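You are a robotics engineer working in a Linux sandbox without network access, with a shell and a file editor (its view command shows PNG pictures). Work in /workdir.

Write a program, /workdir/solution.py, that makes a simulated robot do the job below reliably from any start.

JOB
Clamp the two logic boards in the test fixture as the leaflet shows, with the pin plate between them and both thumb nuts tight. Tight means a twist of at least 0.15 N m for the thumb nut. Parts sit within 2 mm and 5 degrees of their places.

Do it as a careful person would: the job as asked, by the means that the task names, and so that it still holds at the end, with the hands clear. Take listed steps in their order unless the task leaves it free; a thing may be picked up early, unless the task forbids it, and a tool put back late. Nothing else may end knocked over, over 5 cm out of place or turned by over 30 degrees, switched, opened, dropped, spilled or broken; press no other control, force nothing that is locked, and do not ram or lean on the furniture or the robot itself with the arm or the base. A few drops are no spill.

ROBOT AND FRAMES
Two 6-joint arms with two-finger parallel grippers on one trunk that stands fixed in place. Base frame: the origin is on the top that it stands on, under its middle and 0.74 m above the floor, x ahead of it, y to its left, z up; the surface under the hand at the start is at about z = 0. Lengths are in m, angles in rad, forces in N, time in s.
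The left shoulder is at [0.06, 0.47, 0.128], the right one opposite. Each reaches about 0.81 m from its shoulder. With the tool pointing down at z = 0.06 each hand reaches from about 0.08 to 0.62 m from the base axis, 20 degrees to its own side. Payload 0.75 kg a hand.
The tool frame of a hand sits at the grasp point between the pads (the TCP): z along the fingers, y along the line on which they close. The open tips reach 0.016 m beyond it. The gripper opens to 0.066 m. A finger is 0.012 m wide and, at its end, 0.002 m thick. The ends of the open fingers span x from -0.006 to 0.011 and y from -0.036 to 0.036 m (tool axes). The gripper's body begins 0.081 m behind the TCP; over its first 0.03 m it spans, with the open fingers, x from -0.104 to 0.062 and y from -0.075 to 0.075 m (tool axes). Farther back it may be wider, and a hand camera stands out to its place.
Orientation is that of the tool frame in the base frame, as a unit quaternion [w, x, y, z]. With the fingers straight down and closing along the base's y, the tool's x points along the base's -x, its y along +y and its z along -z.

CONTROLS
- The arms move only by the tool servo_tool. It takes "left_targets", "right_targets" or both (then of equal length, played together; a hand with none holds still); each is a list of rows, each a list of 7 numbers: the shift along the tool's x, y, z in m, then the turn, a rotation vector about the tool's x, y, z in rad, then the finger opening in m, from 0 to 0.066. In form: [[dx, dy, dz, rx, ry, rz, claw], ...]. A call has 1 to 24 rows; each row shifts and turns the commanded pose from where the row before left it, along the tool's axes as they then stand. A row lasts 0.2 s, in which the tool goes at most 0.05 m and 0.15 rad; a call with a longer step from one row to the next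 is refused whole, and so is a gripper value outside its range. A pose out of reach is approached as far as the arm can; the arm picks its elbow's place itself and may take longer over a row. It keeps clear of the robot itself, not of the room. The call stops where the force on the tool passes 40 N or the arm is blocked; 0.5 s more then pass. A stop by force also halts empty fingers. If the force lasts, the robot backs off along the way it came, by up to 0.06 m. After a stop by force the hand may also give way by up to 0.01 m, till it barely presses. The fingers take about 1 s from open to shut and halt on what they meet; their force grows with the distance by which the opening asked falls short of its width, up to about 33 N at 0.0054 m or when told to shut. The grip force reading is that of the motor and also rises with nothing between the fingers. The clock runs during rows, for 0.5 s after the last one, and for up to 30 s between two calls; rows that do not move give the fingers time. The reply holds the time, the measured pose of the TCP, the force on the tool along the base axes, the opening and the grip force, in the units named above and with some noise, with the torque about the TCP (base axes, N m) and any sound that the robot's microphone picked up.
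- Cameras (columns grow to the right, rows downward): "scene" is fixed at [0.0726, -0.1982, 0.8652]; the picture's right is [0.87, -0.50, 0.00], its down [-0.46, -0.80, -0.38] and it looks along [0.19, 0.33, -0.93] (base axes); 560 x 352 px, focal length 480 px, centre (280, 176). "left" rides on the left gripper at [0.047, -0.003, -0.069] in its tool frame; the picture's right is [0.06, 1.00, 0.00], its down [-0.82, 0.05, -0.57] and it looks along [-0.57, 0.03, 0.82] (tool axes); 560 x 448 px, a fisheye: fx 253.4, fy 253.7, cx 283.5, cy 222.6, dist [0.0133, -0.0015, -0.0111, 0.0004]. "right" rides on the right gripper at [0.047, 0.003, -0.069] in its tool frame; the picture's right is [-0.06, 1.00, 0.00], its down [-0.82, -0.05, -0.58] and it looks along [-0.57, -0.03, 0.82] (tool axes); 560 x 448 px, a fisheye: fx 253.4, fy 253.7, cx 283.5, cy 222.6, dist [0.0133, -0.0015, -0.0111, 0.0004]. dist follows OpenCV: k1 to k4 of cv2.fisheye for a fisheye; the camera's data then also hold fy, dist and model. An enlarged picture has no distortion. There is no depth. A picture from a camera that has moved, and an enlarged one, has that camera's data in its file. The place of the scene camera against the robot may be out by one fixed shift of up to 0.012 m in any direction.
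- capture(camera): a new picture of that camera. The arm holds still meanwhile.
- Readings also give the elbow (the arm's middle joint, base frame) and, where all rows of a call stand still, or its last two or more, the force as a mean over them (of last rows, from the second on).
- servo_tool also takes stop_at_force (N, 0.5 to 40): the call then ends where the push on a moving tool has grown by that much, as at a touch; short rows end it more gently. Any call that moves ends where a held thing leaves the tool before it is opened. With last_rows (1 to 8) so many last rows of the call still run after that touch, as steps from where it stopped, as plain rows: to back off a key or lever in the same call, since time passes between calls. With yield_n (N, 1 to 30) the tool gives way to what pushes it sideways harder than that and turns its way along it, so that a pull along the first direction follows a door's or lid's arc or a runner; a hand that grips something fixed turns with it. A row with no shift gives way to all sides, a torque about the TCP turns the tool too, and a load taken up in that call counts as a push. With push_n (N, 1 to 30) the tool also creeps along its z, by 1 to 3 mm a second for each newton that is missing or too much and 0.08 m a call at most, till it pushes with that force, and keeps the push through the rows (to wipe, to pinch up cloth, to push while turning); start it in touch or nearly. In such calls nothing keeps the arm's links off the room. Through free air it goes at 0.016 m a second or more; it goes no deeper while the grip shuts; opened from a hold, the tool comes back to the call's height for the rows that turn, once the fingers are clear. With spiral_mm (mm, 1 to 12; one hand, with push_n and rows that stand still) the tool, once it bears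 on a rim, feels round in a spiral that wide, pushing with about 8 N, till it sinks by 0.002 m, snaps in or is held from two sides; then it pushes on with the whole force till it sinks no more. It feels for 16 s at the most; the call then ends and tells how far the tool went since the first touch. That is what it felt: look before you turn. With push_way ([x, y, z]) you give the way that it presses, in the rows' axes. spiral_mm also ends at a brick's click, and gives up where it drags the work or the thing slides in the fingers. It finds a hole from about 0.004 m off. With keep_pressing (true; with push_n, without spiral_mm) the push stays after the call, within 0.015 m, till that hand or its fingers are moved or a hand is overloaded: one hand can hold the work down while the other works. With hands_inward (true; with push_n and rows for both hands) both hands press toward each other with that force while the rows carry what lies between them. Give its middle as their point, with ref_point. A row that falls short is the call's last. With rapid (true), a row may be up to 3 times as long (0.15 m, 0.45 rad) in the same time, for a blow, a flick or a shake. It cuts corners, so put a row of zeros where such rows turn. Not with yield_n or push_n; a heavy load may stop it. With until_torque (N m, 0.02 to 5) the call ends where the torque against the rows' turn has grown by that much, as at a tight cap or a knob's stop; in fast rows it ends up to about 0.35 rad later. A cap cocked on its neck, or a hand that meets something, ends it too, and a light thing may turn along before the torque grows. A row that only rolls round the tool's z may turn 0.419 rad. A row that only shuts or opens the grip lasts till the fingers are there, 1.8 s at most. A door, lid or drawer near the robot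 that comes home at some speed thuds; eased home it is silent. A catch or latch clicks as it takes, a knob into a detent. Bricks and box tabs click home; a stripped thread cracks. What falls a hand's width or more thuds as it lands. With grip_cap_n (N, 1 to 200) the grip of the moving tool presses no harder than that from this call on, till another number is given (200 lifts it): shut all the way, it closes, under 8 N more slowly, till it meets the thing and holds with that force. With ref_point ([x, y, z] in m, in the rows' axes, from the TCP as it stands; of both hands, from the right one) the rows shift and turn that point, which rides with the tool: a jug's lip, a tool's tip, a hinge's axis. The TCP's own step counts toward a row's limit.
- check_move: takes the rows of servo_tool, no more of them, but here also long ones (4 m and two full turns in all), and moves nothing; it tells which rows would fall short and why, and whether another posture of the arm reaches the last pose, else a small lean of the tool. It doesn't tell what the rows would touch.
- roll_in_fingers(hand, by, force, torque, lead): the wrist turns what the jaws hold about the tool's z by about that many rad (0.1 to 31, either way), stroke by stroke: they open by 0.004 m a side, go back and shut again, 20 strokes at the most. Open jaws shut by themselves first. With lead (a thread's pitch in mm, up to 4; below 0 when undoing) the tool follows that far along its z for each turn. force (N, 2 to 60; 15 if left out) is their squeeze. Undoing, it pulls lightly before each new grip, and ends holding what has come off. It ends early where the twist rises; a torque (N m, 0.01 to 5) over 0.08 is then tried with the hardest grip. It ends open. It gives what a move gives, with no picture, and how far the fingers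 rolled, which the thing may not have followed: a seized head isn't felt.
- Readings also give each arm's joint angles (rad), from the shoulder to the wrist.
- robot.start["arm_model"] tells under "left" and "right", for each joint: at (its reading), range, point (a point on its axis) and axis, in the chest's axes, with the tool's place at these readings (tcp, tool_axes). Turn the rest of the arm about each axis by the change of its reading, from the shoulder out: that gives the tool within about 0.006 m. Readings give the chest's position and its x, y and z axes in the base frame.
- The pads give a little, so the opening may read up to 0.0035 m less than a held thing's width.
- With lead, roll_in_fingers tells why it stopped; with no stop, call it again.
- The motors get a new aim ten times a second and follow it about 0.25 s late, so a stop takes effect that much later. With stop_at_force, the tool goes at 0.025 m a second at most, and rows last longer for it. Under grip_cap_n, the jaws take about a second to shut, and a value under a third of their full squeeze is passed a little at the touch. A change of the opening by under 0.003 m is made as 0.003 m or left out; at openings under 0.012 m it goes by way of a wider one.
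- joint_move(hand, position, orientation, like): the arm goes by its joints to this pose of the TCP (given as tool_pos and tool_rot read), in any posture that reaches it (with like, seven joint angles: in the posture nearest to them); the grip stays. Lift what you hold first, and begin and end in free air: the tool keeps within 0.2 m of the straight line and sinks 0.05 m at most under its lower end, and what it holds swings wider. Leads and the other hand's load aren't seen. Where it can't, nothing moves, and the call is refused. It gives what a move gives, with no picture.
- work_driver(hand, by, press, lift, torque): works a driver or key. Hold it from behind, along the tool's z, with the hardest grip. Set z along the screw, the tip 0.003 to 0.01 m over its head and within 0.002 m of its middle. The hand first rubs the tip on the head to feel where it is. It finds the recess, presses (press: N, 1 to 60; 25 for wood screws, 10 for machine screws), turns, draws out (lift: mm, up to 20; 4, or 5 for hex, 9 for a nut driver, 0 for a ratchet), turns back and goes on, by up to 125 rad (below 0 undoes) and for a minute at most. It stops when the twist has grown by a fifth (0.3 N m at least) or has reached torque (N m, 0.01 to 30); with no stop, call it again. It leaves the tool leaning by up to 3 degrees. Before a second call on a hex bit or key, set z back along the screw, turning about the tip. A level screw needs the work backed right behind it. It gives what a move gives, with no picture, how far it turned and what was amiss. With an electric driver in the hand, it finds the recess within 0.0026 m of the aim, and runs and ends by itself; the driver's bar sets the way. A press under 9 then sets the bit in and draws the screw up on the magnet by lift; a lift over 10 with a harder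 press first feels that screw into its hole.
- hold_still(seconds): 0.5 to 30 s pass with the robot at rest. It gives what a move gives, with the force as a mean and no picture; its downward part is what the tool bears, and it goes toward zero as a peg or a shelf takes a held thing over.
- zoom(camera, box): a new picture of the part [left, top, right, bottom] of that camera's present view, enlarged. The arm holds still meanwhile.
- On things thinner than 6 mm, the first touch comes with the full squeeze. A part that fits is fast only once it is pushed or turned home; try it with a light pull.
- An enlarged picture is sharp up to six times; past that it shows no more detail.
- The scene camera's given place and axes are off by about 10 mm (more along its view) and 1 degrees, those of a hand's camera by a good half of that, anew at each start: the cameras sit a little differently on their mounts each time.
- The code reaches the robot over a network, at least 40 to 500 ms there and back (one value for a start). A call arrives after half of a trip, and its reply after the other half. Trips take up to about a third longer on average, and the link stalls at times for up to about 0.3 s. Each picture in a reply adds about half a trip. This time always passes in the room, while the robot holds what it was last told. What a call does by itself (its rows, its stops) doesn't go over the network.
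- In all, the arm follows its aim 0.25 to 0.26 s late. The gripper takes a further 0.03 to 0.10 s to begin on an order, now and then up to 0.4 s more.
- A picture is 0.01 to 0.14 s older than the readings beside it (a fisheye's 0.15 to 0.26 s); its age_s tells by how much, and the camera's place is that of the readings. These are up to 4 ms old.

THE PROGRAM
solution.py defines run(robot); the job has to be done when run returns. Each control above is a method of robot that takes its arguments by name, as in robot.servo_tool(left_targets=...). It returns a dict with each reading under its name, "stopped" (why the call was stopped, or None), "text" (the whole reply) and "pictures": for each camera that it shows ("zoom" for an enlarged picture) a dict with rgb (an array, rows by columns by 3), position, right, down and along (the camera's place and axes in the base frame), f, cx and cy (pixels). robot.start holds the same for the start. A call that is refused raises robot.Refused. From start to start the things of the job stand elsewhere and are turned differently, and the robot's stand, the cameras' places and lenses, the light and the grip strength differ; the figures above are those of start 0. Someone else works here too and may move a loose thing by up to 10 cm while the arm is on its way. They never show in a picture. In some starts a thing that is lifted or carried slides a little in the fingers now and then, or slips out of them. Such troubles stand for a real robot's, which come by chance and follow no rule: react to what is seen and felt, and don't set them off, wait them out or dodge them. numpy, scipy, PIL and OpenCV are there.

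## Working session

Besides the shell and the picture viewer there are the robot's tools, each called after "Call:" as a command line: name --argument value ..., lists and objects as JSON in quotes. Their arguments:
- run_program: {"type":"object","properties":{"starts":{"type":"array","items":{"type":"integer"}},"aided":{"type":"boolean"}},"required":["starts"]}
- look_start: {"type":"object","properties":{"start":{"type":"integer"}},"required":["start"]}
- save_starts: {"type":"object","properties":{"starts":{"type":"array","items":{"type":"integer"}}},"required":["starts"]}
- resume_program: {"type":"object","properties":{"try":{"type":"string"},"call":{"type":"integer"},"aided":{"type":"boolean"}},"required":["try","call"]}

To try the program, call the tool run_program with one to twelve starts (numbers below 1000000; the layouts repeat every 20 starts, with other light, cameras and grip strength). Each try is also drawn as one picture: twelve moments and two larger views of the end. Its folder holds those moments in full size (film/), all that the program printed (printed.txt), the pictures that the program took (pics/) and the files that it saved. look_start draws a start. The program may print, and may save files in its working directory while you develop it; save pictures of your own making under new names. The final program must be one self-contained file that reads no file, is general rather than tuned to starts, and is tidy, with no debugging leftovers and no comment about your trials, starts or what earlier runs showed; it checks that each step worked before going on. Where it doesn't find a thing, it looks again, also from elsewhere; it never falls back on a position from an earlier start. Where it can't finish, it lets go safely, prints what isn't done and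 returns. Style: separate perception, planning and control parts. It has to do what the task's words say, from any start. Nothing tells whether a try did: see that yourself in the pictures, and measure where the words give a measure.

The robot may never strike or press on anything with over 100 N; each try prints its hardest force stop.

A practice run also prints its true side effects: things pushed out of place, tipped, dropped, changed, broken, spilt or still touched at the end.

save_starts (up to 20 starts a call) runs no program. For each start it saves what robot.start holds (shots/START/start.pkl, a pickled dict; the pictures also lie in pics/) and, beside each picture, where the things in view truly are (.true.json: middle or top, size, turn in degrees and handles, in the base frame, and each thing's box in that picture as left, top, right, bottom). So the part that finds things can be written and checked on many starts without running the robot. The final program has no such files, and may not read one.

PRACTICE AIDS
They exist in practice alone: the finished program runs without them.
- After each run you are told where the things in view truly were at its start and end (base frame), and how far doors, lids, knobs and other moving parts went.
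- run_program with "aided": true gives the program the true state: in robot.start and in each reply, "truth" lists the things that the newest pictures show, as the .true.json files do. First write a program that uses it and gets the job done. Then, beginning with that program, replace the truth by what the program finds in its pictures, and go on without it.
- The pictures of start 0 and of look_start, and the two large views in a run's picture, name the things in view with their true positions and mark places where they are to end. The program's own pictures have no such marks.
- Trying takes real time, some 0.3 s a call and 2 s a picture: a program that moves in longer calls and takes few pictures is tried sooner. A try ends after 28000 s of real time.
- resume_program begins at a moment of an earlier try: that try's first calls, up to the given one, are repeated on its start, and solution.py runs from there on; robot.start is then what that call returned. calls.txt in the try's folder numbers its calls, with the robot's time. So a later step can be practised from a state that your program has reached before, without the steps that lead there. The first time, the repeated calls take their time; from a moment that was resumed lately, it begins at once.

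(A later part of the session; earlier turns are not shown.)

```bash
cd /workdir; cat src/30_control.py; cat src/35_bench.py
```

```text
# ======================================================================================
# Control: one arm with its gripper and its camera
# ======================================================================================

FULL_OPENING = 0.066
MAX_ROWS = 24
ROW_RESOLUTION = np.repeat([0.1 * MM, 0.01 * DEG], 3)
CONTACT = 6.5       # N; more than the joints' friction shows of itself in the upward force


class Arm:
    """Moves an arm by its readings, making up for the sag and the friction of its joints.

    A joint only follows once its aim trails or leads by some slack (the two rows below).
    The slack grows with the load, and is refined from where each free move ends.
    """
    SLACK = np.array([(-2.2, 0, -2.5, -2.5, -3, -3.5), (2.2, -3, -2, 2.5, 3, 3.5)]) * 1e-3
    SLACK_PER_REACH = np.array([(0, -63, -33, 0, 0, 0), (0, 0, 0, 0, 0, 0)]) * 1e-3
    STICKING = np.array([0.8, 2.0, 1.5, 1.5, 1.5, 2.0]) * 1e-3

    def __init__(self, robot, side):
        self.robot, self.side = robot, side
        self.chain = Chain(robot.start, side)
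        self.slack = self.SLACK.copy()
        self.opening = FULL_OPENING
        self.sinking_force = 0.0        # the upward force reading while sinking through free air
        self._read(robot.start)
        self.command, self.command_known = self.reading, False

    def _call(self, control, **arguments):
        try:
            return getattr(self.robot, control)(**arguments)
        except self.robot.Refused as refusal:
            self.command, self.command_known = self.reading, False
            raise Trouble(f'{control} was refused: {refusal}') from refusal

    def _read(self, reply):
        w, x, y, z = reply[self.side + '_tool_rot']
        self.reading = pose(Rotation.from_quat([x, y, z, w]).as_matrix(), reply[self.side + '_tool_pos'])
        angles = np.array(reply[self.side + '_joint angles'])[self.chain.used]
        joints = self.chain.follow(self.reading, angles)
        self.joints = angles if joints is None else joints
        self.width = reply[self.side + '_grip_width']
        self.force = np.array(reply[self.side + '_ft_force'])
        self.twist = -self.reading[:3, 2] @ reply[self.side + '_moment']

    @property
    def wrist(self):
        """How far the last joint is rolled about the tool's z."""
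        return self.joints[5] * np.sign(self.chain.axes[5] @ self.chain.tool[:3, 2])

    @property
    def pressing(self):
        """The force with which the tool bears on what is under it."""
        return self.force[2] - self.sinking_force

    @property
    def blocked(self):
        return self.force[2] > CONTACT

    def _aim(self, joints, ways=0.0):
        """The pose to command so that the joints come to these angles, each from its way (-1 to 1)."""
        reach = np.linalg.norm(self.chain.forward(joints)[0][:2, 3] - self.chain.shoulder[:2])
        trail, lead = self.slack + reach * self.SLACK_PER_REACH
        return self.chain.forward(joints + (lead + trail) / 2 + ways * np.maximum(lead - trail, 0) / 2)[0]

    def _servo(self, rows, **options):
        """Plays rows. If they fall short, as they do next to the trunk, the arm backs away from it and up."""
        reply = self._call('servo_tool', **{self.side + '_targets': rows}, **options)
        self._read(reply)
        if any(name.startswith(self.side + ' hand out of reach') for name in reply):
            away = np.r_[self.reading[:2, 3] / np.hypot(*self.reading[:2, 3]), 1.5] * 3 * MM
            rows = [[*(self.reading[:3, :3].T @ away).tolist(), 0, 0, 0, self.opening]] * 3
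            self._read(self._call('servo_tool', **{self.side + '_targets': rows}))
            return 'fell short'
        return reply['stopped']

    def _play(self, aims):
        """Leads the commanded pose through these poses, one row each."""
        for first in range(0, len(aims), MAX_ROWS):
            rows, command = [], self.command
            for aim in aims[first:first + MAX_ROWS]:
                step = np.round(difference(command, aim) / ROW_RESOLUTION) * ROW_RESOLUTION
                command = command @ nudge(step)
                rows.append([*step.tolist(), self.opening])
            stopped = self._servo(rows)
            self.command = command
            if stopped:
                self.command, self.command_known = self.reading, False
                raise Trouble(f'the {self.side} arm {stopped}')

    def go(self, target, stride=25 * MM, free=True):
        """One straight move to a pose; `free` if nothing is meant to be touched on the way."""
        steps = [self.joints] + self.chain.path(self.joints, target, stride)
        ways = np.clip((np.array(steps[1:]) - ([steps[0]] + steps[:-2])) / self.STICKING, -1, 1)
        sinks = target[2, 3] < self.reading[2, 3] - 5 * MM
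        self._play([self._aim(joints, way) for joints, way in zip(steps, [ways[min(1, len(ways) - 1)], *ways])])
        if free and self.command_known and not self.blocked:
            miss = np.clip(steps[-1] - self.joints, -0.012, 0.012)
            self.slack += 0.3 * miss * np.array([1 - ways[-1], 1 + ways[-1]]) / 2
            self.slack = np.clip(self.slack, self.SLACK - 0.02, self.SLACK + 0.02)
            if sinks:
                self.sinking_force = min(self.force[2], 2.5)

    def set_opening(self, opening):
        """Moves the fingers while the arm rests where it is."""
        self.opening = float(opening)
        self._play([self._aim(self.joints)] * 2)

    def roll(self, angle, pitch=0.0):
        """Turns the wrist, and follows a thread of this pitch."""
        count = int(abs(angle) / (0.14 if pitch else 0.41)) + 1
        turns = np.linspace(0, angle, count + 1)[1:]
        self._play([self.command @ flat(z=pitch * turn / (2 * np.pi), yaw=turn) for turn in turns])

    def wipe(self, shift, force):
        """Draws the tool along by a shift (base axes) while it presses with this force, unless it is held up."""
        count = min(int(np.linalg.norm(shift) / (2.5 * MM)) + 1, MAX_ROWS)
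        rows = [[*(self.reading[:3, :3].T @ shift / count).tolist(), 0, 0, 0, self.opening]] * count
        self._servo(rows, push_n=force, stop_at_force=18)
        self.command, self.command_known = self.reading, False

    def twists_over(self, limit):
        """Whether the twist is over a limit in this reading and in the next."""
        if self.twist > limit:
            self.roll(0)
        return self.twist > limit

    def jump(self, target):
        """Goes to a pose by the joints, after which the commanded pose is known exactly."""
        joints = self.chain.solve(target)
        if joints is None:
            raise Trouble('a pose is out of reach')
        aim, like = self._aim(joints), np.zeros(7)
        like[self.chain.used] = joints
        x, y, z, w = Rotation.from_matrix(aim[:3, :3]).as_quat().tolist()
        reply = self._call('joint_move', hand=self.side, position=aim[:3, 3].tolist(), orientation=[w, x, y, z],
                           like=like.tolist())
        self._read(reply)
        self.command, self.command_known = (self.reading, False) if reply['stopped'] else (aim, True)


class Hand(Arm):
    """An arm with its camera, and its own map of where the fixture is.

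    The tool truly leans a few degrees from its reading. The map's poses have that taken out.
    """

    def __init__(self, robot, side):
        super().__init__(robot, side)
        picture = robot.start['pictures'][side]
        self.gain = colour_gain(picture['rgb'])
        self.lens = View(picture, self.gain)
        self.mount = inverse(self.lens.given) @ self.reading      # the tool in the camera's frame
        self.lean = np.eye(3)
        self.levelled_at = self.reading
        self.fixture = None
        self.lettering = None

    @property
    def tool(self):
        return pose(self.lean @ self.reading[:3, :3], self.reading[:3, 3])

    @property
    def camera(self):
        return self.tool @ inverse(self.mount)

    @property
    def ground(self):
        return 0.0 if self.fixture is None else self.fixture[2, 3]

    @property
    def lean_doubt(self):
        """How much the lean may have changed with the arm's posture since it was measured."""
        change = gap(self.levelled_at, self.reading)
        return (0.1 + 3 * np.linalg.norm(change[:3]) + 0.4 * np.linalg.norm(change[3:])) * DEG

    def as_read(self, tool):
        return pose(self.lean.T @ tool[:3, :3], tool[:3, 3])

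    def own_side(self, x, y, z, pitch):
        """The tool's pose at a place that is given for the left hand, pitched by so many degrees."""
        return tilted(flat(x, y * np.sign(self.chain.shoulder[1]), z, np.pi) @ POINTING_DOWN, (0, pitch), 0)

    def look(self, points=None):
        """A picture, enlarged round these points of the map if there are any."""
        if points is None:
            picture = self._call('capture', camera=self.side)['pictures'][self.side]
        else:
            box = self.lens.box_round(transform(inverse(self.camera), points))
            picture = self._call('zoom', camera=self.side, box=box)['pictures']['zoom']
        view = View(picture, self.gain)
        hide_fingers(view, self.mount, self.width)
        return view

    def level_by(self, seen):
        """Takes the fixture, given in the camera's frame, as the measure of what is level."""
        up = (self.camera @ seen)[:3, 2]
        self.lean = rotation(np.cross(up, (0, 0, 1))) @ self.lean
        self.levelled_at = self.reading
        self.fixture = levelled(self.camera @ seen)

    def move(self, tool, **options):
        self.go(self.as_read(tool), **options)

    def lift(self, height):
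        """Draws the tool straight up, from where it may touch something."""
        self.move(raised(self.tool, height), stride=8 * MM, free=False)

    def lower(self, tool):
        """Goes along the tool's z to a nearby pose in short steps. Tells whether it met nothing."""
        way = max((inverse(self.tool) @ tool)[2, 3], 0)
        for rest in np.linspace(way, 0, round(way / (3.5 * MM)) + 1)[1:]:
            self.move(tool @ flat(z=-rest), stride=3 * MM, free=False)
            if self.blocked:
                return False
        return True

    def rise(self):
        """Goes straight up until it is over everything on the bench."""
        missing = self.ground + TRAVEL_HEIGHT - self.tool[2, 3]
        if missing > 6 * MM:
            self.go(self.chain.within_reach(raised(self.reading, missing)), stride=12 * MM)
        if not self.command_known:
            self.jump(self.reading)

    def travel(self, tool):
        """Goes to a pose over the top of everything on the bench, more gently with something in the fingers."""
        self.rise()
        missing = self.ground + TRAVEL_HEIGHT - tool[2, 3]
        self.move(raised(tool, max(missing, 0)), stride=(25 if self.opening else 14) * MM)
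        if missing > 6 * MM:
            self.move(tool, stride=12 * MM)

    def settle(self, tool, sideways, upward, free=True):
        """Goes to a nearby pose and corrects until it is reached about this closely, or something is met."""
        for ease in np.r_[np.ones(5), np.linspace(1.1, 2, 7)]:
            miss = gap(self.tool, tool)
            if max(np.hypot(*miss[:2]) / sideways, abs(miss[2]) / upward, np.abs(miss[3:]).max() / (0.6 * DEG)) < ease:
                return
            self.move(raised(tool, -miss[2]) if abs(miss[2]) < upward / 2 else tool, stride=8 * MM, free=free)
            if self.blocked:
                return
# ======================================================================================
# The bench: looking for things and keeping track of them
# ======================================================================================

BENCH = ((0.0, 0.58), (-0.44, 0.44))
# Places of the left hand, each with the angle by which it looks back toward the trunk.
VANTAGES = ((0.26, 0.10, 0.29, 0), (0.22, 0.16, 0.22, 25), (0.32, 0.22, 0.20, 15), (0.27, 0.0, 0.19, 15),
            (0.33, 0.12, 0.27, 0), (0.13, 0.12, 0.20, 10))
PARKING = (0.34, 0.33, 0.25, 0)
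FIXTURE_CORNERS = np.array([(x * 64 * MM, y * 38 * MM, DECK) for x, y in product((-1, 1), repeat=2)])
FINGER_SPACE = np.array(list(product((-20, 20), (-48, 48), (-20, 20)))) * MM
WANTED = {GREEN: 1, PLATE: 1, BLUE: 1, BAR: 1, NUT: 2}


class Bench:
    """What is known of the things. One hand at a time works over them; the other is parked."""

    def __init__(self, hands):
        self.hands = hands
        self.active = None
        self.loose = []         # things that lie about, in the map of the hand that saw them last
        self.placed = []        # things that are in place, in the fixture's frame
        self.pads = {}          # where each flat part was first taken from, in the fixture's frame

    def use(self, hand):
        if self.active not in (None, hand):
            self.active.travel(self.active.own_side(*PARKING))
        self.active = hand

    def lying(self, part):
        return [thing for thing in self.loose if thing.part.name == part.name]

    def lacking(self, part):
        return WANTED[part] - len(self.lying(part)) - sum(thing.part is part for thing in self.placed)

    def note_pad(self, thing):
        """Remembers the pad that a flat part leaves behind."""
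        if thing.part.name != NUT.name:
            self.pads.setdefault(thing.part, inverse(self.active.fixture) @ thing.frame)

    def obstacles(self):
        return self.loose + [Thing(pad_for(part), self.active.fixture @ frame) for part, frame in self.pads.items()]

    def vantages(self, hand):
        """Takes a hand from one overview to the next."""
        self.use(hand)
        for place in VANTAGES:
            hand.opening = FULL_OPENING
            hand.travel(hand.own_side(*place))
            yield hand.look()

    def survey(self, hand):
        """Finds where the hand's camera sits, the fixture and the loose parts."""
        for view in self.vantages(hand):
            fingers = find_tool(hand.look(transform(hand.tool, FINGER_SPACE)), hand.mount, hand.width)
            if fingers.holds():
                hand.mount = fingers.frame
                if self._find_fixture(hand, view):
                    self._note_parts(hand, view)
                    if self._study_fixture(hand):
                        return
        raise Trouble(f'the {hand.side} hand does not see the fixture')

    def search(self, part):
        """Looks round until at least one loose part of this kind is known."""
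        for hand in sorted(self.hands, key=lambda hand: hand is not self.active):
            if not self.lying(part):
                for view in self.vantages(hand):
                    self._note_parts(hand, view)
                    if self.lying(part):
                        break
        if not self.lying(part):
            raise Trouble(f'the {part.name} is nowhere to be seen')

    def search_fixture(self, hand):
        """Finds the fixture anew, and passes on to the other hand how it has moved."""
        before = hand.fixture
        if not any(self._find_fixture(hand, view) for view in self.vantages(hand)):
            raise Trouble('the fixture is nowhere to be seen')
        if apart(before, hand.fixture) > 12 * MM:
            for other in self.hands:
                if other is not hand:
                    other.fixture = other.fixture @ inverse(before) @ hand.fixture

    def _find_fixture(self, hand, view):
        """Finds the fixture in an overview, by its block or by the flat part that lies on top."""
        top = topmost(self.placed) or BLOCK
        height = hand.ground + top.seat
        for patch in spot(view, inverse(hand.camera) @ flat(z=height), top, BENCH)[:6]:
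            close = hand.look(transform(raised(patch, hand.ground), 1.2 * FIXTURE_CORNERS))
            guess = inverse(hand.camera) @ raised(patch, height)
            if top is BLOCK:
                fit = acquire_fixture(close, guess)
            else:
                fit = find_part(close, top, guess)
                if fit is None:
                    continue
                frame = facing(top, hand.camera @ fit.frame, hand.fixture) @ flat(z=-top.seat)
                fit = track_fixture(close, hand.lettering, inverse(hand.camera) @ frame, self.placed, 1 * DEG)
            if fit.holds(30):
                hand.level_by(fit.frame)
                return True
        return False

    def _study_fixture(self, hand):
        """Measures the bare fixture from where the hand will work, and learns its lettering."""
        over = hand.fixture @ flat(z=TRAVEL_HEIGHT - TIP_REACH + 4 * MM)
        grip, _, _ = min(ways_to_place(hand, GREEN, [flat()]), key=lambda way: strain(hand, [over @ way[0]]) + way[2])
        hand.travel(over @ grip)
        view = hand.look(transform(hand.fixture, FIXTURE_CORNERS))
        guess = inverse(hand.camera) @ hand.fixture
        for patch in spot(view, guess, BLOCK, ((-0.06, 0.06), (-0.05, 0.05))):
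            fit = acquire_fixture(view, guess @ patch)
            if fit.holds():
                hand.level_by(fit.frame)
                hand.lettering = Lettering(view, fit.frame)
                return True
        return False

    def _note_parts(self, hand, view):
        height = hand.ground + 6 * MM
        for part in filter(self.lacking, WANTED):
            patches = spot(view, inverse(hand.camera) @ flat(z=height), part, BENCH)[:7]
            for guess in [raised(patch, height) for patch in patches] + self._propped(hand, view, part):
                if self.lacking(part) and not self._is_known(hand, part, guess):
                    thing = self.identify(hand, part, guess)
                    if thing is not None and not self._is_known(hand, part, thing.frame):
                        self.loose.append(thing)

    def _propped(self, hand, view, part):
        """The rough poses in which a flat part that has left its pad seems to lean on the fixture."""
        if part not in self.pads:
            return []
        plane = raised(hand.fixture, 12 * MM)
        patches = spot(view, inverse(hand.camera) @ plane, part, ((-0.16, 0.16), (-0.13, 0.13)), on_edge=True)
        return [frame for frame in (propped_at(plane @ patch, hand.fixture) for patch in patches) if frame is not None]

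    def _is_known(self, hand, part, frame):
        known = [thing.frame for thing in self.lying(part)]
        known += [hand.fixture @ thing.frame for thing in self.placed if thing.part is part]
        return any(apart(frame, other) < 22 * MM for other in known)

    def identify(self, hand, part, guess):
        """A part of this kind that lies at about this place, or None. Far ahead, a drawing could pass for one."""
        view, level = hand.look(transform(guess, hull(part, 16 * MM))), inverse(hand.camera) @ levelled(guess)
        front = hand.fixture[0, 3] + WORK_DEPTH
        if part is NUT and guess[0, 3] < front + 40 * MM:
            part, fit = find_nut(view, level)
        else:
            fit = find_part(view, part, level)
        if fit is not None:
            frame = facing(part, hand.camera @ fit.frame, guess)
            if frame[0, 3] > front:
                share, height, tilt = 0.85, 12 * MM, 10 * DEG
            else:
                share, height, tilt = 0.65, (80 if apart(frame, hand.fixture) < 100 * MM else 32) * MM, 60 * DEG
            if fit.share > share and -25 * MM < frame[2, 3] - hand.ground < height and tilt_of(frame) < tilt:
                return Thing(part, frame)
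        return next((Thing(part, frame) for frame in self._propped(hand, view, part)), None)

    @staticmethod
    def follow(hand, part, frame):
        """Measures a part whose pose is nearly known."""
        fit = fit_part(hand.look(transform(frame, hull(part, 8 * MM))), part, [inverse(hand.camera) @ frame])
        if not fit.holds():
            raise Trouble(f'lost sight of the {part.name}')
        return hand.camera @ fit.frame

    def sight(self, hand, part, frame):
        """Measures a part that is on or over the fixture, and the fixture from the same place."""
        seen = inverse(hand.camera) @ self.follow(hand, part, frame)
        view = hand.look(transform(hand.fixture, FIXTURE_CORNERS))
        view.hide(transform(seen, hull(part, 0.5 * MM)))
        fit = track_fixture(view, hand.lettering, inverse(hand.camera) @ hand.fixture, self.placed, hand.lean_doubt)
        just_measured = np.linalg.norm(gap(hand.levelled_at, hand.reading)[:3]) < 40 * MM
        if fit.holds(25):
            hand.level_by(fit.frame)
        elif fit.in_view > 40 or not just_measured:
            raise FixtureLost('lost sight of the fixture')
        return hand.camera @ seen
```

```bash
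cd /workdir; cat src/10_perception.py | sed -n 1,330p
```

```text
# ======================================================================================
# Perception: pictures, and fitting the edges of a known shape to them
# ======================================================================================

GREY = np.ones(3) / 3
TINTS = {'green': (-0.6, 1.0, -0.4), 'blue': (-0.7, -0.3, 1.0), 'beige': (0.7, 0.3, -1.0),
         'red': (1.0, -0.8, -0.2), 'brass': (0.05, 0.85, -0.85)}


def colour_gain(rgb):
    """Gains that make the picture's many grey things grey and their middle brightness 110."""
    pixels = rgb[::3, ::3].reshape(-1, 3).astype(float)
    pixels = pixels[(pixels.min(1) > 45) & (pixels.max(1) < 235)]
    return np.median(pixels.mean(1)[:, None] / pixels, 0) * 110 / np.median(pixels)


def sample(image, pixels):
    pixels = np.clip(pixels, -1e4, 1e4).astype(np.float32)
    return cv2.remap(image, pixels[..., 0], pixels[..., 1], cv2.INTER_CUBIC,
                     borderMode=cv2.BORDER_REPLICATE)


class View:
    """One picture with its lens."""

    def __init__(self, picture, gain):
        self.rgb = (picture['rgb'] * gain).astype(np.float32)
        self.size = np.array(self.rgb.shape[1::-1])
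        self.focal = np.array([picture['f'], picture.get('fy', picture['f'])])
        self.centre = np.array([picture['cx'], picture['cy']]) - 0.5
        self.fisheye = picture['dist'] if picture.get('model') == 'fisheye' else None
        axes = np.column_stack([picture['right'], picture['down'], picture['along']])
        self.given = pose(Rotation.from_matrix(axes).as_matrix(), picture['position'])
        self.hidden = np.zeros(self.rgb.shape[:2], np.uint8)
        self._channels = {}

    def project(self, points):
        if self.fisheye is None:
            return points[..., :2] / np.maximum(points[..., 2:], 1e-4) * self.focal + self.centre
        radius = np.hypot(points[..., 0], points[..., 1]) + 1e-12
        angle = np.arctan2(radius, points[..., 2])
        bent = angle * (1 + sum(k * angle ** (2 * i + 2) for i, k in enumerate(self.fisheye)))
        return points[..., :2] * (bent / radius)[..., None] * self.focal + self.centre

    def box_round(self, points):
        """The square within the picture that comes nearest to holding these points."""
        pixels = np.clip(self.project(points), 0, self.size)
        low, high = pixels.min(0), pixels.max(0)
        half = np.clip((high - low).max() / 2, 40, self.size.min() / 2)
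        middle = np.clip((low + high) / 2, half, self.size - half)
        return [int(value) for value in (*(middle - half), *(middle + half))]

    def channel(self, weights):
        key = tuple(weights)
        if key not in self._channels:
            self._channels[key] = cv2.GaussianBlur(self.rgb @ np.float32(weights), (0, 0), 0.8)
        return self._channels[key]

    def hide(self, points, below=255):
        """Marks the convex hull of these points (camera frame) as hiding all below a height (mm)."""
        hull = cv2.convexHull(np.clip(self.project(points), -3000, 3000).astype(np.int32))
        self.hidden = np.maximum(self.hidden, cv2.fillConvexPoly(np.zeros_like(self.hidden), hull, int(below)))

    def shows(self, pixels, heights=0):
        inside = ((pixels > 3) & (pixels < self.size - 4)).all(-1)
        if self.fisheye is not None:
            inside &= np.linalg.norm((pixels - self.centre) / self.focal, axis=-1) < 1.06
        column, row = np.moveaxis(np.clip(pixels, 0, self.size - 1).astype(int), -1, 0)
        return inside & (self.hidden[row, column] <= np.maximum(heights, 0))

    def unwarp(self, image, plane, xs, ys):
        """The image laid onto the z = 0 plane of a frame (rows along y), and where that is seen."""
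        x, y = np.meshgrid(xs, ys)
        pixels = self.project(transform(plane, np.dstack([x, y, 0 * x])))
        return sample(image, pixels), self.shows(pixels)


# An edge is an array of samples, each a point, the edge's direction there and its outward
# direction. Shapes are drawn in mm.

def line(start, end, outward, count):
    start, end = np.array(start, float), np.array(end, float)
    share = ((np.arange(count) + 0.5) / count)[:, None]
    along = (end - start) / np.linalg.norm(end - start)
    return np.stack([start + share * (end - start), np.tile(along, (count, 1)),
                     np.tile(outward, (count, 1))], 1)


def rectangle(x0, x1, half, z, spacing=2.0):
    nx, ny = (max(3, int(length / spacing)) for length in (x1 - x0, 2 * half))
    return np.vstack([line((x0 + 1, y, z), (x1 - 1, y, z), (0, np.sign(y), 0), nx) for y in (-half, half)]
                     + [line((x, 1 - half, z), (x, half - 1, z), (side, 0, 0), ny)
                        for x, side in ((x0, -1), (x1, 1))])


def circle(x, y, z, radius, count=16):
    angle = np.arange(count) * 2 * np.pi / count
    outward = np.column_stack([np.cos(angle), np.sin(angle), 0 * angle])
    return np.stack([(x, y, z) + radius * outward, outward[:, [1, 0, 2]] * (-1, 1, 0), outward], 1)


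def flanks(x, y, z0, z1, radius, eye, count):
    """The two outlines of an upright cylinder."""
    towards = eye[:2] - (x, y)
    middle = np.arctan2(towards[1], towards[0])
    spread = np.arccos(min(radius / np.hypot(*towards), 1))
    sides = [np.array([np.cos(a), np.sin(a), 0]) for a in (middle - spread, middle + spread)]
    return np.vstack([line((x, y, z0) + radius * s, (x, y, z1) + radius * s, s, count) for s in sides])


def faces(edge, eye):
    """Which samples have their outward side turned to the eye."""
    return ((eye - edge[:, 0]) * edge[:, 2]).sum(1) > 0


def outline(edge, eye, foot):
    """The outline of an upright wall: its foot where it faces the eye, else its top."""
    edge = edge.copy()
    edge[faces(edge, eye), 0, 2] = foot
    return edge


def inner_rim(edge, eye):
    """The part of a hole's rim behind which the hole's wall is not seen."""
    return edge[faces(edge, eye)]


@dataclass
class Matches:
    """Model points, the pixels where they were found and the direction in which that counts."""
    points: np.ndarray
    pixels: np.ndarray
    normals: np.ndarray
    sought: int

    @staticmethod
    def join(groups):
        groups = [Matches(np.zeros((0, 3)), np.zeros((0, 2)), np.zeros((0, 2)), 0)] + list(groups)
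        return Matches(*(np.vstack([getattr(g, name) for g in groups])
                         for name in ('points', 'pixels', 'normals')), sum(g.sought for g in groups))

    def residuals(self, view, frame):
        return ((view.project(transform(frame, self.points)) - self.pixels) * self.normals).sum(1)


def match_edge(view, frame, edge, weights, sign, reach):
    """Looks across each sample for a step in a colour channel (sign 1: it falls outward, 0: any)."""
    points = edge[:, 0] * MM
    pixels = view.project(transform(frame, points))
    seen = view.shows(pixels, edge[:, 0, 2])
    if not seen.any():
        return Matches.join([])
    edge, points, pixels = edge[seen], points[seen], pixels[seen]
    along, outward = (view.project(transform(frame, points + 1e-4 * edge[:, k])) - pixels for k in (1, 2))
    along /= np.linalg.norm(along, axis=1)[:, None] + 1e-12
    normals = along[:, ::-1] * (1, -1)
    normals *= np.where((normals * outward).sum(1) < 0, -1, 1)[:, None]
    offsets = np.arange(-reach - 1, reach + 1.01, 0.5)
    across = pixels[:, None] + offsets[:, None] * normals[:, None]
    profile = sum(sample(view.channel(weights), across + k * along[:, None]) for k in (-1, 0, 1)) / 3
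    step = profile[:, :-2] - profile[:, 2:]
    step, offsets = (step * sign if sign else np.abs(step)), offsets[1:-1]
    best = 1 + np.argmax((step * (1 - 0.4 * (offsets / reach) ** 2))[:, 1:-1], 1)
    before, peak, after = (step[np.arange(len(best)), best + k] for k in (-1, 0, 1))
    shift = 0.25 * (before - after) / np.minimum(before - 2 * peak + after, -1e-6)
    found = (peak > 2.5) & (np.abs(shift) < 0.75)
    pixels = pixels + normals * (offsets[best] + shift)[:, None]
    return Matches(points[found], pixels[found], normals[found], len(points))


def best_shift(view, frame, groups, xs, ys, zs):
    """The pose, shifted by one of these steps (mm), in which a shape's edges show the most contrast."""
    shifts = np.stack(np.meshgrid(xs, ys, zs), -1).reshape(-1, 1, 3)
    score = np.zeros(len(shifts))
    for edge, weights, sign in groups:
        edge = edge[::len(edge) // 60 + 1]
        outside, inside = (view.project(transform(frame, (edge[:, 0] + k * edge[:, 2] + shifts) * MM))
                           for k in (0.7, -0.7))
        step = sample(view.channel(weights), inside) - sample(view.channel(weights), outside)
        step = step * sign if sign else np.abs(step)
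        score += (np.clip(step, -10, 25) * (view.shows(outside) & view.shows(inside))).sum(1)
    return frame @ pose(place=shifts[np.argmax(score), 0] * MM)


def spread(shift, tilt, yaw=5 * DEG):
    """How far a pose may be out along and about its three axes."""
    return np.array([shift, shift, shift, tilt, tilt, yaw])


def solve_pose(view, frame, matches, tolerance, prior, slack):
    """The pose that best explains the matches, held loosely to a prior one."""
    for _ in range(4):
        residuals = matches.residuals(view, frame)
        jacobian = np.column_stack([(matches.residuals(view, frame @ nudge(1e-6 * axis)) - residuals) / 1e-6
                                    for axis in np.eye(6)])
        pull, step = difference(frame, prior), np.zeros(6)
        for _ in range(4):
            weight = 1 / (1 + ((residuals + jacobian @ step) / tolerance) ** 2) ** 2 / tolerance ** 2
            step = np.linalg.solve((jacobian.T * weight) @ jacobian + np.diag(slack ** -2.0),
                                   pull / slack ** 2 - jacobian.T @ (weight * residuals))
        frame = frame @ nudge(step)
    return frame


@dataclass
class Fit:
    frame: np.ndarray       # the thing in the camera's frame
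    support: int            # samples that lie on an edge
    in_view: int

    @property
    def share(self):
        return self.support / max(self.in_view, 1)

    def beats(self, other):
        return other is None or self.support * self.share > other.support * other.share

    def holds(self, support=60):
        return self.support >= support and self.share > 0.6


def fit_shape(view, shape, guess, reach, slack=(20 * MM, 8 * DEG), rough=0.0, landmarks=None):
    """Pulls a shape onto a picture, from a guess that may be `reach` out.

    shape(eye) lists (edge, channel weights, sign). `rough` is how uneven the true edges are.
    """
    frame, slack = guess, spread(*slack)
    scale = view.focal[0] / max(guess[2, 3], 0.04)
    finest = max(2.5, 3 * rough * scale)
    reaches = [max(reach * scale, finest)]
    while reaches[-1] > finest:
        reaches.append(max(finest, 0.6 * reaches[-1]))
    for pixels in reaches + [finest]:
        eye = inverse(frame)[:3, 3] / MM
        groups = [match_edge(view, frame, *group, np.ceil(pixels)) for group in shape(eye)]
        matches = Matches.join(groups + ([landmarks] if landmarks else []))
        frame = solve_pose(view, frame, matches, 0.3 * pixels, guess, slack)
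    support = int((np.abs(matches.residuals(view, frame)) < 0.4 * finest).sum())
    return Fit(frame, support, matches.sought)


# --------------------------------------------------------------------------------------
# The fingers, which tell where a hand's camera really sits
# --------------------------------------------------------------------------------------

TIP_REACH = 15.1 * MM       # from the TCP to the fingers' ends
TIP_MIDDLE = 3.9 * MM       # the middle of their ends along the tool's x


def finger_corners(opening, side):
    """Front and back corner of a finger's end, and points up its outer and its back edge (mm)."""
    corners = np.array([(8.85, 0, 15.0), (-0.97, 0, 15.1), (8.85, 2.2, 15.0),
                        (12.8, 10.06, -4), (-13.7, 3.55, -20)])
    return (corners + (0, opening / MM / 2, 0)) * (1, side, 1)


def finger_edges(opening):
    edges = []
    for side in (-1, 1):
        front, back, outer, up_outer, up_back = finger_corners(opening, side)
        for start, end, outward in ((front, back, (0, -side, 0)), (outer, up_outer, (1, 0, 1)),
                                    (back, up_back, (0, -side, 0))):
            edges.append(line(start + 0.1 * (end - start), end + 0.1 * (start - end), outward, 18))
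    return np.vstack(edges)


def find_tool(view, guess, opening):
    """The tool's frame as its own camera sees it, from the outline of the fingers."""
    groups, steps = [(finger_edges(opening), GREY, -1)], np.arange(-14, 14.1)
    view.hidden[:] = 0
    return fit_shape(view, lambda eye: groups, best_shift(view, guess, groups, steps, steps, 1.5 * steps),
                     1.5 * MM, slack=(5 * MM, 0.25 * DEG, 0.25 * DEG))


def hide_fingers(view, tool, opening):
    for side in (-1, 1):
        front, back, outer, up_outer, up_back = finger_corners(opening - 2 * MM, side)
        corners = [front + (1, 0, 1), back, outer + (1, 0, 1), up_back, 2 * up_back - back,
                   outer + 2.6 * (up_outer - outer) + (1, 0, 0), up_back + (0, side * 60, -20)]
        view.hide(transform(tool, np.array(corners) * MM))


# --------------------------------------------------------------------------------------
# The loose parts
# --------------------------------------------------------------------------------------

PINS = ((-27, -8), (27, 3))
STUD_X = 52
BORE = (0.1, 0.9, 0)        # the channel weights in which a nut's bore shows best


def board_shape(tint, shields):
    colour = np.array(TINTS[tint])

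    def shape(eye):
        holes = np.vstack([inner_rim(circle(x, y, 2.2, 1.85, 20), eye) for x, y in PINS])
        ports = np.vstack([line((-31, y, 3.3), (-24, y, 3.3), (0, side, 0), 7)
                           for y, side in ((0, -1), (3.5, 1), (7, -1), (10.5, 1))])
        return [(outline(rectangle(-34, 34, 15, 2.4), eye, 0.4), colour + 0.25 * GREY, 1),
                (ports, (1, -0.2, -0.8), 1),
                (np.vstack([rectangle(*span, 11, 3.55) for span in shields]), 0.6 * GREY - colour, 1),
                (holes, colour + 0.25 * GREY, -1)]
    return shape


def plate_shape(eye):
    colour = np.array(TINTS['beige']) + 0.3 * GREY
    return [(outline(rectangle(-38, 38, 19, 5.9), eye, 0.2), colour, 1),
            (rectangle(-37, -34, 9, 6.1, 1.0), GREY, -1),
            (np.vstack([circle(x, y, 5.9, 1.83) for x, y in PINS]), colour, -1)]


def bar_shape(eye):
    colour = np.array(TINTS['red'])
    cuts = [circle(x, 0, 7.9, 3.6, 24) for x in (-STUD_X, STUD_X)]
    cuts += [line((x + side * 2.7, -8, 7.9), (x + side * 2.7, 8, 7.9), (side, 0, 0), 10)
             for x in (-27, 27) for side in (-1, 1)]
    return [(outline(rectangle(-64, 64, 16, 7.9), eye, 0.2), colour, 1),
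            (inner_rim(np.vstack(cuts), eye), colour, -1)]


def nut_shape(eye, low=4.8, top=15.05):
    rim = outline(circle(0, 0, top, 12.65, 96), eye, low)
    if np.hypot(*eye[:2]) > 0.25 * eye[2]:
        rim = np.vstack([rim, flanks(0, 0, low + 1.2, top - 1.05, 12.93, eye, 12)])
    return [(rim, TINTS['brass'], 1), (circle(0, 0, 16, 3.32, 48), BORE, -1)]


def upturned_nut_shape(eye):
    return nut_shape(eye, 0.95, 11.2)
```

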